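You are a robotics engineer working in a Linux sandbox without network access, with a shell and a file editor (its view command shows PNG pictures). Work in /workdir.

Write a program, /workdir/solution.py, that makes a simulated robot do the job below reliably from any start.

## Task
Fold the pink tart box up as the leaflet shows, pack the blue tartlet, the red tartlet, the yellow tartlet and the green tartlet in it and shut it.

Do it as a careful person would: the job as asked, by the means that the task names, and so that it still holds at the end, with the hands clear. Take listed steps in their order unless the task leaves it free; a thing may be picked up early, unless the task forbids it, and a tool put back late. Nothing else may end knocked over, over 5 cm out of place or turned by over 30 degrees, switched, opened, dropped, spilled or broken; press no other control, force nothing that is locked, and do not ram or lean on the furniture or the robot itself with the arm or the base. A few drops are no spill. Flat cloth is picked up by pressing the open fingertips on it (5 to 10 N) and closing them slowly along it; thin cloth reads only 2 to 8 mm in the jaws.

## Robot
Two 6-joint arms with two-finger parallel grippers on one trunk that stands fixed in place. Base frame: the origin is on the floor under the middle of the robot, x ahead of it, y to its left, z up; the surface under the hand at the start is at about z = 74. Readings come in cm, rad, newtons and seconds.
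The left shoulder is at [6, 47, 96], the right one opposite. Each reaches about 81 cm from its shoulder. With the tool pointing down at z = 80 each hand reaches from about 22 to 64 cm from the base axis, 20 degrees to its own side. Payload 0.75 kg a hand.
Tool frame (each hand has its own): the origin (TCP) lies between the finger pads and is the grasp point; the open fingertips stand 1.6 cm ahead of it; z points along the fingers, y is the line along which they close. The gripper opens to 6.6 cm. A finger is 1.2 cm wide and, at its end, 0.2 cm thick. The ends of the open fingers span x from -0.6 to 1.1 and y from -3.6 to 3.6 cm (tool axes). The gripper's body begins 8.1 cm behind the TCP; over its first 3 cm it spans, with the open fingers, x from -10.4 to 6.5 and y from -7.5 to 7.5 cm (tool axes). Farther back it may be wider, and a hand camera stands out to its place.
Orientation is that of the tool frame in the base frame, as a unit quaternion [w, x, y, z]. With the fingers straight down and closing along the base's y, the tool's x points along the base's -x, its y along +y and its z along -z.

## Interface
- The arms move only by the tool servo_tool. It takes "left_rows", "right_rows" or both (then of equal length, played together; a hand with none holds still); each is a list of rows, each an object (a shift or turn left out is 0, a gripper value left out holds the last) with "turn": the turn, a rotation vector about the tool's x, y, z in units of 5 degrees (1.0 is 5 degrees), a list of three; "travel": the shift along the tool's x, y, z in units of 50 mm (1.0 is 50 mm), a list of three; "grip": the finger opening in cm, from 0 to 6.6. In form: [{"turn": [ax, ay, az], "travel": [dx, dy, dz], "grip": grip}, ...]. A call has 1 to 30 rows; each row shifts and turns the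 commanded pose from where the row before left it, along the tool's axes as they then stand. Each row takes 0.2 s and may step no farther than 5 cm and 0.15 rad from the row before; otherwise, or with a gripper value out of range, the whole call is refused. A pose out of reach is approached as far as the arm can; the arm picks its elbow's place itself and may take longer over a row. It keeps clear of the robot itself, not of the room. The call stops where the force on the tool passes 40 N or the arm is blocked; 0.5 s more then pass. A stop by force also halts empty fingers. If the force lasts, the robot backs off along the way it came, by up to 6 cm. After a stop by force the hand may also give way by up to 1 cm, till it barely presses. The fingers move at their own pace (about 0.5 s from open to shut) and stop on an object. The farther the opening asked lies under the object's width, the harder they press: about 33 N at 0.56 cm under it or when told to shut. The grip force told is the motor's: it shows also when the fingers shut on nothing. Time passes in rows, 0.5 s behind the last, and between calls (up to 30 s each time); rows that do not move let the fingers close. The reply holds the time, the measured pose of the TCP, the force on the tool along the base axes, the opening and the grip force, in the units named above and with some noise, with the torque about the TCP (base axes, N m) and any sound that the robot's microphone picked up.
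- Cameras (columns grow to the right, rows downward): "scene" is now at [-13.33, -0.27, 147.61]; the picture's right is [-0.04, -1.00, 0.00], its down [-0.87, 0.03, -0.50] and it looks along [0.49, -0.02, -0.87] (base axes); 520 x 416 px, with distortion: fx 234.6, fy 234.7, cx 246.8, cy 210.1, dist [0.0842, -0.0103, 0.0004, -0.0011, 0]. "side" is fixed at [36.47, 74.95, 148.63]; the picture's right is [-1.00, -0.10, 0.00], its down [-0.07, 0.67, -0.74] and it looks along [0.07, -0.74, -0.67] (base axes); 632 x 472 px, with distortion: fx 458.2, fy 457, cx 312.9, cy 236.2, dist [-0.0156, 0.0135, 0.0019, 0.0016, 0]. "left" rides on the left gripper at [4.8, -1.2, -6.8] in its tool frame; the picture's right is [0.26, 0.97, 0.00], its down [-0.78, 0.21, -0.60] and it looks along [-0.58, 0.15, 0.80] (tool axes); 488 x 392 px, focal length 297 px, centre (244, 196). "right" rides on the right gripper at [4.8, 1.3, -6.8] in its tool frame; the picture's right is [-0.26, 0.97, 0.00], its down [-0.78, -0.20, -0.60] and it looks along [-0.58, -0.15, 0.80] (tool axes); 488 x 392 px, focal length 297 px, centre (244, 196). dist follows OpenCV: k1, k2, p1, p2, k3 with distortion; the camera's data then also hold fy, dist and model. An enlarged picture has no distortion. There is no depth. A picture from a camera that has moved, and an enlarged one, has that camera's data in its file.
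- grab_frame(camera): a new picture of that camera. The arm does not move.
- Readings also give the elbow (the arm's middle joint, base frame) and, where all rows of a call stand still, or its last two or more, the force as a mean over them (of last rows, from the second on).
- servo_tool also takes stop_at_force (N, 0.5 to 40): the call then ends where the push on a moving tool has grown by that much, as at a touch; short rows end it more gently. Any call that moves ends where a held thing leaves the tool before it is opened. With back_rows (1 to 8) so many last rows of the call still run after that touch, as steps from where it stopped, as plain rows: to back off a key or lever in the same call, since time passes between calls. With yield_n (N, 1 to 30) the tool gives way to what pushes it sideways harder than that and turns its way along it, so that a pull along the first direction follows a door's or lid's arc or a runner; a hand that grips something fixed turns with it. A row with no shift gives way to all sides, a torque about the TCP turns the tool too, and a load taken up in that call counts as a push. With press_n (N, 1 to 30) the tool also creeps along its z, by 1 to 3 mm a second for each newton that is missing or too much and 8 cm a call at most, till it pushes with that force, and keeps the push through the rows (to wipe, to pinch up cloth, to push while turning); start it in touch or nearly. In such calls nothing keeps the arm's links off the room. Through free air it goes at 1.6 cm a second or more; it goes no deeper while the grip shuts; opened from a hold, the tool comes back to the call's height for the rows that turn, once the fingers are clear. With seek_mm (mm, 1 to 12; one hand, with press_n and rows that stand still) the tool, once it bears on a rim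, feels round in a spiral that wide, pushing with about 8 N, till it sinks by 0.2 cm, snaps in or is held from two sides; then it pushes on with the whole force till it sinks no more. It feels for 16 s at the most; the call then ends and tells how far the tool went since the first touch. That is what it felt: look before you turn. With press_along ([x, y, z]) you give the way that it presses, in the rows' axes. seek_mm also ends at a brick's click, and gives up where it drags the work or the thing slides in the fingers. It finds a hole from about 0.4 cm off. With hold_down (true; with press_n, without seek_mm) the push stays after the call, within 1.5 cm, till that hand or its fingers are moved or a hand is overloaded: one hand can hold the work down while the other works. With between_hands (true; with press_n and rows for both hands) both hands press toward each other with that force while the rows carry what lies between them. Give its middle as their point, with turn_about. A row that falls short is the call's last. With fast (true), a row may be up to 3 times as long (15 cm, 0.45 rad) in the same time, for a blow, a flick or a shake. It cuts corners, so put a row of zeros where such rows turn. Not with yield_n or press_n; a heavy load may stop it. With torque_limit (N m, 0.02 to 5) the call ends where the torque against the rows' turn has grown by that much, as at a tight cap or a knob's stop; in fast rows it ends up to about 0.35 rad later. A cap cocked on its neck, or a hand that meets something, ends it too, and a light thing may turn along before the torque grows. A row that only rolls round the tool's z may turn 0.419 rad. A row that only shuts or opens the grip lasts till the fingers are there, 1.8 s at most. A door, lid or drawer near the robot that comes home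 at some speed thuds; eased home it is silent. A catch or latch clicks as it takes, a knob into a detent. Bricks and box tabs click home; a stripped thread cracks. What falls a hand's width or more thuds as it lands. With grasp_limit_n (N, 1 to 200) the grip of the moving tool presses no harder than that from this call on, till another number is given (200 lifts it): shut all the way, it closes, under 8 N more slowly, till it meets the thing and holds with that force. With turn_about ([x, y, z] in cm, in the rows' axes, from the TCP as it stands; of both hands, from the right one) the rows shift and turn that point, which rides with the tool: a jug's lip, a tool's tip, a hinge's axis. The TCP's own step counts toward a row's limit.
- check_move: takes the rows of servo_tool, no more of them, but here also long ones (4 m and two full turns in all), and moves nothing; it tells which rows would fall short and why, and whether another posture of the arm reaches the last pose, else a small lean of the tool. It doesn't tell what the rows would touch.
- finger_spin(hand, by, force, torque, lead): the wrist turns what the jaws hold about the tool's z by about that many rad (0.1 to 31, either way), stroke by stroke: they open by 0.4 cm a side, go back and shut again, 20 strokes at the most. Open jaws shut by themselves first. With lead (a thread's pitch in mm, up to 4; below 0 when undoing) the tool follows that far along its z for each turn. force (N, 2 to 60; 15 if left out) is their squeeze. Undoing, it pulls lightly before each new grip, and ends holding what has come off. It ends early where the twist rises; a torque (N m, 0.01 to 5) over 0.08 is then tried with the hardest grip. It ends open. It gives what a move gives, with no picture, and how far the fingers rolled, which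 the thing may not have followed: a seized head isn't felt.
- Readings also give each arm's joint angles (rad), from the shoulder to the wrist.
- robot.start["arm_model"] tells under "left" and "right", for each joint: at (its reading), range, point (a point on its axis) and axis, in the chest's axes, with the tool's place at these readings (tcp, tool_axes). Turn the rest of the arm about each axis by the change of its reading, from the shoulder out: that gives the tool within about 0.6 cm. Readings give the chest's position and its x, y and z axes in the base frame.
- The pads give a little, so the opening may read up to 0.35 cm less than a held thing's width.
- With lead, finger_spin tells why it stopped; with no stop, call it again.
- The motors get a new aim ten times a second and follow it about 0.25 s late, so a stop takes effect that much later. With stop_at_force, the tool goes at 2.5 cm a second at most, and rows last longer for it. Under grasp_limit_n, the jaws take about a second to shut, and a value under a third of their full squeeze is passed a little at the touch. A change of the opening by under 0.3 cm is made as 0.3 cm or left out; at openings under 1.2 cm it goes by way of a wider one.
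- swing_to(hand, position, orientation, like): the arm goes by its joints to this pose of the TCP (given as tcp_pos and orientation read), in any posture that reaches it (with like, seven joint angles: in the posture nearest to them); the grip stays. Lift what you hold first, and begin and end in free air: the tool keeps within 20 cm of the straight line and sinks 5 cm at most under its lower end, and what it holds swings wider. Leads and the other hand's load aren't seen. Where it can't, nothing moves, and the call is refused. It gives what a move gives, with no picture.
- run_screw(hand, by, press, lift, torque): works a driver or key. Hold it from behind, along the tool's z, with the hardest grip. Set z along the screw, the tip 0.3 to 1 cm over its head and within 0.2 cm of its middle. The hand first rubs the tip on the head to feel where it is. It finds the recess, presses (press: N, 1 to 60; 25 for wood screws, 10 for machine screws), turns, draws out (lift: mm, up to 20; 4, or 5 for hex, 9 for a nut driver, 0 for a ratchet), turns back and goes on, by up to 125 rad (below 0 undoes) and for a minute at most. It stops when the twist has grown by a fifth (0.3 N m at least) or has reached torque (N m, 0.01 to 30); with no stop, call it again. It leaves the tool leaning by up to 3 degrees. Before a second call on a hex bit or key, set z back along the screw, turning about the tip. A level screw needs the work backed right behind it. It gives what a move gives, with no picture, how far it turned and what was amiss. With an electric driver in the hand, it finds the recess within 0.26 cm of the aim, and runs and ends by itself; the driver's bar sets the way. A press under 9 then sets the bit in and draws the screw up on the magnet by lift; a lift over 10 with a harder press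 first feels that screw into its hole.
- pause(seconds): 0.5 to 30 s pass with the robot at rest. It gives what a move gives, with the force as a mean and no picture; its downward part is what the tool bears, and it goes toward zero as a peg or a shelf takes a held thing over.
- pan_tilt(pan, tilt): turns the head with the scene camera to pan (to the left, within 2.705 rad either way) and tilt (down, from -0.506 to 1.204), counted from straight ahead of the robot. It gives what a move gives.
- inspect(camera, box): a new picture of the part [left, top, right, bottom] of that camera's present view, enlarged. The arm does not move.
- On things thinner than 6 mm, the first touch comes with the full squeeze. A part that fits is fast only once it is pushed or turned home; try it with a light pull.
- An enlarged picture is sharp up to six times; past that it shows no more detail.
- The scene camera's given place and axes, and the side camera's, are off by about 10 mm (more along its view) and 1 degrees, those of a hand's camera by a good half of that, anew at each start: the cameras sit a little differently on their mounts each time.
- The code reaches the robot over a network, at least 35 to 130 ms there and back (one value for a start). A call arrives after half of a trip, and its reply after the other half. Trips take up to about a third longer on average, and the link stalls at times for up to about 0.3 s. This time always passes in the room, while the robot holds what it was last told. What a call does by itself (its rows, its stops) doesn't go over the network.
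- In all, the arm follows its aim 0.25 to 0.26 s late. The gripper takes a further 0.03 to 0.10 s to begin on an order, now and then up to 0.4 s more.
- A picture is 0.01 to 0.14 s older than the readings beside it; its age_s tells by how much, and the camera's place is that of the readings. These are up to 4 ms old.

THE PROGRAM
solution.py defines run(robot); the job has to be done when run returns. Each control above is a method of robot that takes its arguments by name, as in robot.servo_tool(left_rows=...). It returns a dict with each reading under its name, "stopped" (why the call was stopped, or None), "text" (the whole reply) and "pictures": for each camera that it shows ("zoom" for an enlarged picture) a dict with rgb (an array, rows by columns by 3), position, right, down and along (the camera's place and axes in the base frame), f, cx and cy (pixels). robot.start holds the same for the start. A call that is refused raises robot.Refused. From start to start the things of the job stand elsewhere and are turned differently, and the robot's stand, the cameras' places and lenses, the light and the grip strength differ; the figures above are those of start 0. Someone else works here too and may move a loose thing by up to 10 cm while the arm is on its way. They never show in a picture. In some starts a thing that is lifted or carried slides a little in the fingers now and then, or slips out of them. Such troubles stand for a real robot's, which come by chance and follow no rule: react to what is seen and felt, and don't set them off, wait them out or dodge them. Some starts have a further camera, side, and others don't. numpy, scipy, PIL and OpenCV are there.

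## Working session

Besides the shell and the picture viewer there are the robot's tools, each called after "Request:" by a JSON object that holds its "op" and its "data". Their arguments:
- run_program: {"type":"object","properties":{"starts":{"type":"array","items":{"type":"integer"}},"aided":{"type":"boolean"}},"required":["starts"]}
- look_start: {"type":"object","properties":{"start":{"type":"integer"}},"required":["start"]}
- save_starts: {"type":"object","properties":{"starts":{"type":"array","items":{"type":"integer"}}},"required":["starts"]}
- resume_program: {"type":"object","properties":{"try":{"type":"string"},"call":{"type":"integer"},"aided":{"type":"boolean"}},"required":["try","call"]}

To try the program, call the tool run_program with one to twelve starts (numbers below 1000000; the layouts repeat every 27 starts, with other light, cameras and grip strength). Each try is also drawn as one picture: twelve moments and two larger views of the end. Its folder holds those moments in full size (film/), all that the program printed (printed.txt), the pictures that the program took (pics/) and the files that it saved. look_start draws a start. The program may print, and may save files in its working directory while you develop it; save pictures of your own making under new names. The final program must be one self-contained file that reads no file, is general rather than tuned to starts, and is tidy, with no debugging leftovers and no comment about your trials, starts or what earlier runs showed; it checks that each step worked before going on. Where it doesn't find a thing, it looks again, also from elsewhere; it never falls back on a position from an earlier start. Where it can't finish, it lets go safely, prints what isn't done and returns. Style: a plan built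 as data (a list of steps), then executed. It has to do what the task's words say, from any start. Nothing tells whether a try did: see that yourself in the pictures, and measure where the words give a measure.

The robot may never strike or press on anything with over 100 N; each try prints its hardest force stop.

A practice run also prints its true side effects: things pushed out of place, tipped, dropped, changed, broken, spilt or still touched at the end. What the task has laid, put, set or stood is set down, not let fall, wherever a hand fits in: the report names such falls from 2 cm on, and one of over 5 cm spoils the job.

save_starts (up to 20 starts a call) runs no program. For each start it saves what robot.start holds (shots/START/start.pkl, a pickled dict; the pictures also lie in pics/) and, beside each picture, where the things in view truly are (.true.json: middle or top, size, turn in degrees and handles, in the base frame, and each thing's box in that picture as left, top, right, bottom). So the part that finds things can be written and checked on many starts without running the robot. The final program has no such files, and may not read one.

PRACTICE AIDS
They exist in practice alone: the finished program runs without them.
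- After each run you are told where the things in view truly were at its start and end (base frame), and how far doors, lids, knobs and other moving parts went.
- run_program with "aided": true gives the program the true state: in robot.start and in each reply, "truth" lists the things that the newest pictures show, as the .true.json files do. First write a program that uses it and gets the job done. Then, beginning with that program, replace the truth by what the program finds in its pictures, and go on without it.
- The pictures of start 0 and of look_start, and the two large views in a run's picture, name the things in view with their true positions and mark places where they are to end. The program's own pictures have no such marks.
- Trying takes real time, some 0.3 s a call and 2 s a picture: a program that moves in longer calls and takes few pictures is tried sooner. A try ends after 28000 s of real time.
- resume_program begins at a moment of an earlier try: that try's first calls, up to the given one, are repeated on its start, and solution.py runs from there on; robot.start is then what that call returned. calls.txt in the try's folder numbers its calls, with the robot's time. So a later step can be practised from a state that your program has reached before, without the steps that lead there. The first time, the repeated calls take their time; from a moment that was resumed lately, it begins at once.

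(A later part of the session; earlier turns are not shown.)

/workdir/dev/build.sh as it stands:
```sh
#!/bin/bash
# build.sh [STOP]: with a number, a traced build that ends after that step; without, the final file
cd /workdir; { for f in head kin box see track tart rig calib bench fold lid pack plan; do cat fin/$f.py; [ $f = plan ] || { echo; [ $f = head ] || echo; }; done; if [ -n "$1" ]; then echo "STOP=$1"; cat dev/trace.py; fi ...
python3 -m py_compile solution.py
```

Request:
{"op": "run_program", "data": {"starts": [1075,1072], "aided": true}}

```text
start 1075: the program ran to its end; ended at 101 s after 65 calls; force stops 0; side effects: none; picture: runs/076_start1075/film.png
truly, at the start (base frame, cm): pink tart box middle [42.6, -5.4, 74.1], turned 4.0 degrees; blue tartlet middle [41.3, 34.7, 75.4], turned -26.0 degrees; pink tart box inside top [42.6, -5.3, 74.3], turned 4.0 degrees; red tartlet middle [51.4, 34.5, 75.4], turned -76.0 degrees; yellow tartlet middle [42.4, -34.0, 75.4], turned -140.0 degrees; green tartlet middle [63.2, -25.0, 75.4], turned 173.0 degrees; pink tart box left lid wing middle [31.4, 15.8, 74.1], turned to 0.0 degrees (shut 90.0, open 0.0); pink tart box left back ear middle [31.0, 4.6, 74.1], turned to 0.0 degrees (shut 90.0, open 0.0); pink tart box left front ear middle [32.3, -16.8, 74.1], turned to -0.0 degrees (shut 90.0, open 0.0); pink tart box lid middle [41.3, 16.1, 74.1], turned to 0.0 degrees (shut 90.0, open 0.0); pink tart box left side middle [31.6, -6.1, 74.1], turned to -0.0 degrees (shut 90.0, open 0.0); pink tart box back wall middle [42.0, 5.6, 74.1], turned to -0.0 degrees (shut 90.0, open 0.0); pink tart box front wall middle [43.3, -16.4, 74.1], turned to -0.0 degrees (shut 90.0, open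 0.0); pink tart box wall top middle [43.5, -19.6, 74.1], turned to -0.0 degrees (shut 90.0, open 0.0); pink tart box lid flap middle [40.7, 26.1, 74.1], turned to 0.0 degrees (shut 90.0, open 0.0); pink tart box inner wall middle [43.7, -22.8, 74.1], turned to -0.0 degrees (shut 90.0, open 0.0)
truly, at the end (base frame, cm): pink tart box middle [42.6, -5.4, 74.1], turned 4.0 degrees; blue tartlet middle [41.3, 34.6, 75.4], turned -26.0 degrees; pink tart box inside top [42.6, -5.3, 74.3], turned 4.0 degrees; red tartlet middle [51.4, 34.4, 75.4], turned -76.0 degrees; yellow tartlet middle [36.4, -31.9, 75.4], turned -145.0 degrees; green tartlet middle [63.2, -25.0, 75.4], turned 173.0 degrees; pink tart box lid flap middle [40.7, 26.1, 74.1], turned to 0.0 degrees (shut 90.0, open 0.0); pink tart box inner wall middle [43.7, -22.8, 74.1], turned to -0.0 degrees (shut 90.0, open 0.0); pink tart box left front ear middle [32.3, -16.8, 74.1], turned to -0.0 degrees (shut 90.0, open 0.0); pink tart box wall top middle [43.5, -19.6, 74.1], turned to -0.0 degrees (shut 90.0, open 0.0); pink tart box left lid wing middle [31.4, 15.8, 74.1], turned to 0.0 degrees (shut 90.0, open 0.0); pink tart box front wall middle [43.3, -16.4, 74.1], turned to -0.0 degrees (shut 90.0, open 0.0); pink tart box lid middle [41.3, 16.1, 74.1], turned to 0.0 degrees (shut 90.0, open 0.0); pink tart box right lid wing middle [51.2, 17.0, 74.1], turned to 0.0 degrees (shut 90.0, open 0.0); pink tart box right front ear middle [54.3, -15.5, 74.1], turned to -0.0 degrees (shut 90.0, open 0.0); pink tart box left side middle [31.6, -6.1, 74.1], turned to -0.0 degrees (shut 90.0, open 0.0)
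truly, parts that move: pink tart box left lid wing turns from 90 (shut) to 0 (open) degrees: 0 at the start, 0 to 0 on the way, 0 at the end; pink tart box left back ear turns from 90 (shut) to 0 (open) degrees: 0 at the start, 0 to 0 on the way, 0 at the end; pink tart box left front ear turns from 90 (shut) to 0 (open) degrees: -0 at the start, -0 to -0 on the way, -0 at the end; pink tart box lid turns from 90 (shut) to 0 (open) degrees: 0 at the start, 0 to 0 on the way, 0 at the end; pink tart box left side turns from 90 (shut) to 0 (open) degrees: -0 at the start, -0 to -0 on the way, -0 at the end; pink tart box back wall turns from 90 (shut) to 0 (open) degrees: -0 at the start, -0 to -0 on the way, -0 at the end; pink tart box front wall turns from 90 (shut) to 0 (open) degrees: -0 at the start, -0 to -0 on the way, -0 at the end; pink tart box wall top turns from 90 (shut) to 0 (open) degrees: -0 at the start, -0 to -0 on the way, -0 at the end
blue held [5.16, 6.59] let_go
 after [6.56, 6.59]
yellow not taken the yellow tartlet is no longer where it was
 after [6.56, 6.59]
red held [5.16, 6.59] old_let_go
 after [6.59, 6.59]

start 1072: the program ran to its end; ended at 112 s after 68 calls; force stops 0; side effects: tart red broken; picture: runs/076_start1072/film.png
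truly, at the start (base frame, cm): pink tart box middle [45.3, -9.1, 74.1], turned 11.0 degrees; blue tartlet middle [49.0, 30.1, 75.4], turned 93.0 degrees; pink tart box inside top [45.3, -8.9, 74.3], turned 11.0 degrees; red tartlet middle [47.8, 38.6, 75.4], turned -136.0 degrees; yellow tartlet middle [56.1, -43.4, 75.4], turned 68.0 degrees; green tartlet middle [39.5, -42.1, 75.4], turned 64.0 degrees; pink tart box left front ear middle [36.6, -21.8, 74.1], turned to -0.0 degrees (shut 90.0, open 0.0); pink tart box left lid wing middle [31.3, 10.4, 74.1], turned to 0.0 degrees (shut 90.0, open 0.0); pink tart box left side middle [34.5, -11.3, 74.1], turned to -0.0 degrees (shut 90.0, open 0.0); pink tart box lid middle [41.0, 12.0, 74.1], turned to 0.0 degrees (shut 90.0, open 0.0); pink tart box front wall middle [47.5, -19.9, 74.1], turned to -0.0 degrees (shut 90.0, open 0.0); pink tart box wall top middle [48.1, -23.0, 74.1], turned to -0.0 degrees (shut 90.0, open 0.0); pink tart box left back ear middle [32.4, -0.7, 74.1], turned to 0.0 degrees (shut 90.0, open 0.0); pink tart box inner wall middle [48.7, -26.1, 74.1], turned to -0.0 degrees (shut 90.0, open 0.0); pink tart box back wall middle [43.1, 1.7, 74.1], turned to -0.0 degrees (shut 90.0, open 0.0); pink tart box lid flap middle [39.1, 21.8, 74.1], turned to 0.0 degrees (shut 90.0, open 0.0)
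truly, at the end (base frame, cm): pink tart box middle [45.3, -9.1, 74.1], turned 11.0 degrees; blue tartlet middle [49.2, 29.9, 75.4], turned 93.0 degrees; pink tart box inside top [45.3, -8.9, 74.3], turned 11.0 degrees; red tartlet middle [47.8, 38.5, 75.4], turned -136.0 degrees; yellow tartlet middle [56.1, -43.5, 75.4], turned 68.0 degrees; green tartlet middle [39.5, -42.1, 75.4], turned 64.0 degrees; pink tart box lid flap middle [39.1, 21.8, 74.1], turned to 0.0 degrees (shut 90.0, open 0.0); pink tart box left front ear middle [36.6, -21.8, 74.1], turned to -0.0 degrees (shut 90.0, open 0.0); pink tart box inner wall middle [48.7, -26.1, 74.1], turned to -0.0 degrees (shut 90.0, open 0.0); pink tart box wall top middle [48.1, -23.0, 74.1], turned to -0.0 degrees (shut 90.0, open 0.0); pink tart box front wall middle [47.5, -19.9, 74.1], turned to -0.0 degrees (shut 90.0, open 0.0); pink tart box lid middle [41.0, 12.0, 74.1], turned to 0.0 degrees (shut 90.0, open 0.0); pink tart box left lid wing middle [31.3, 10.4, 74.1], turned to 0.0 degrees (shut 90.0, open 0.0); pink tart box left side middle [34.5, -11.3, 74.1], turned to -0.0 degrees (shut 90.0, open 0.0); pink tart box right lid wing middle [50.7, 14.3, 74.1], turned to 0.0 degrees (shut 90.0, open 0.0); pink tart box right front ear middle [58.2, -17.5, 74.1], turned to -0.0 degrees (shut 90.0, open 0.0)
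truly, parts that move: pink tart box left front ear turns from 90 (shut) to 0 (open) degrees: -0 at the start, -0 to -0 on the way, -0 at the end; pink tart box left lid wing turns from 90 (shut) to 0 (open) degrees: 0 at the start, 0 to 0 on the way, 0 at the end; pink tart box left side turns from 90 (shut) to 0 (open) degrees: -0 at the start, -0 to -0 on the way, -0 at the end; pink tart box lid turns from 90 (shut) to 0 (open) degrees: 0 at the start, 0 to 0 on the way, 0 at the end; pink tart box front wall turns from 90 (shut) to 0 (open) degrees: -0 at the start, -0 to -0 on the way, -0 at the end; pink tart box wall top turns from 90 (shut) to 0 (open) degrees: -0 at the start, -0 to -0 on the way, -0 at the end; pink tart box left back ear turns from 90 (shut) to 0 (open) degrees: 0 at the start, 0 to 0 on the way, 0 at the end; pink tart box inner wall turns from 90 (shut) to 0 (open) degrees: -0 at the start, -0 to -0 on the way, -0 at the end
blue held [5.18, 6.59] let_go
 after [6.59, 6.59]
yellow held [6.59, 5.15] let_go
 after [6.59, 6.56]
red held [5.22, 6.56] old_let_go
 after [6.59, 6.56]
```

```bash
cd /workdir && cp keep/solution075.py solution.py
```

```text
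(no output)
```

```bash
cd /workdir && dev/build.sh && cmp solution.py keep/solution076.py && python3 dev/lint.py && diff keep/solution075.py solution.py; grep -c -E "old_let_go|truth|open\(.*['\"]r|pickle|#" solution.py; grep -n -E "old_let_go|truth|pickle|#" solution.py; cd /tmp && python3 -c "
import runpy; g=runpy.run_path('/workdir/solution.py'); print(len(g['PLAN']), 'steps', g['run'].__code__.co_firstlineno)"; tail -12 /workdir/solution.py
```

```text
2006 lines; longest 136 ; over 140: 0 ; over 150: 0
982,984c982,985
<         """Frees whatever the hands pinch or press, opens them wide so that nothing hangs on a finger, and parks them."""
<         def open_by(gap):
<             self.rig.run([{hand: Goal(grip=min(arm.width + gap, OPEN)) for hand, arm in self.arm.items()}], rows=5, grasp_limit_n=200)
---
>         """Frees whatever the hands pinch or press, opens them wide so that nothing hangs on a finger, and parks them.
>         A limit on the grip is lifted only once the fingers are clear."""
>         def open_by(gap, **options):
>             self.rig.run([{hand: Goal(grip=min(arm.width + gap, OPEN)) for hand, arm in self.arm.items()}], rows=5, **options)
989c990
<         for move in [partial(open_by, 1.5), ease_off, partial(open_by, OPEN)] + [partial(self.park, *SIDE)] * 3:
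---
>         for move in [partial(open_by, 1.5), ease_off, partial(open_by, OPEN, grasp_limit_n=200)] + [partial(self.park, *SIDE)] * 3:
0
21 steps 1997
    return trouble


def run(robot):
    bench = Bench(robot)
    for i, step in enumerate(PLAN):
        trouble = carry_out(bench, step)
        if trouble:
            bench.let_go()
            print(f"Could not {step.name}: {trouble}. Not done: " + "; ".join(later.name for later in PLAN[i:]) + ".")
            return
    print("The box is folded, packed and shut.")
```

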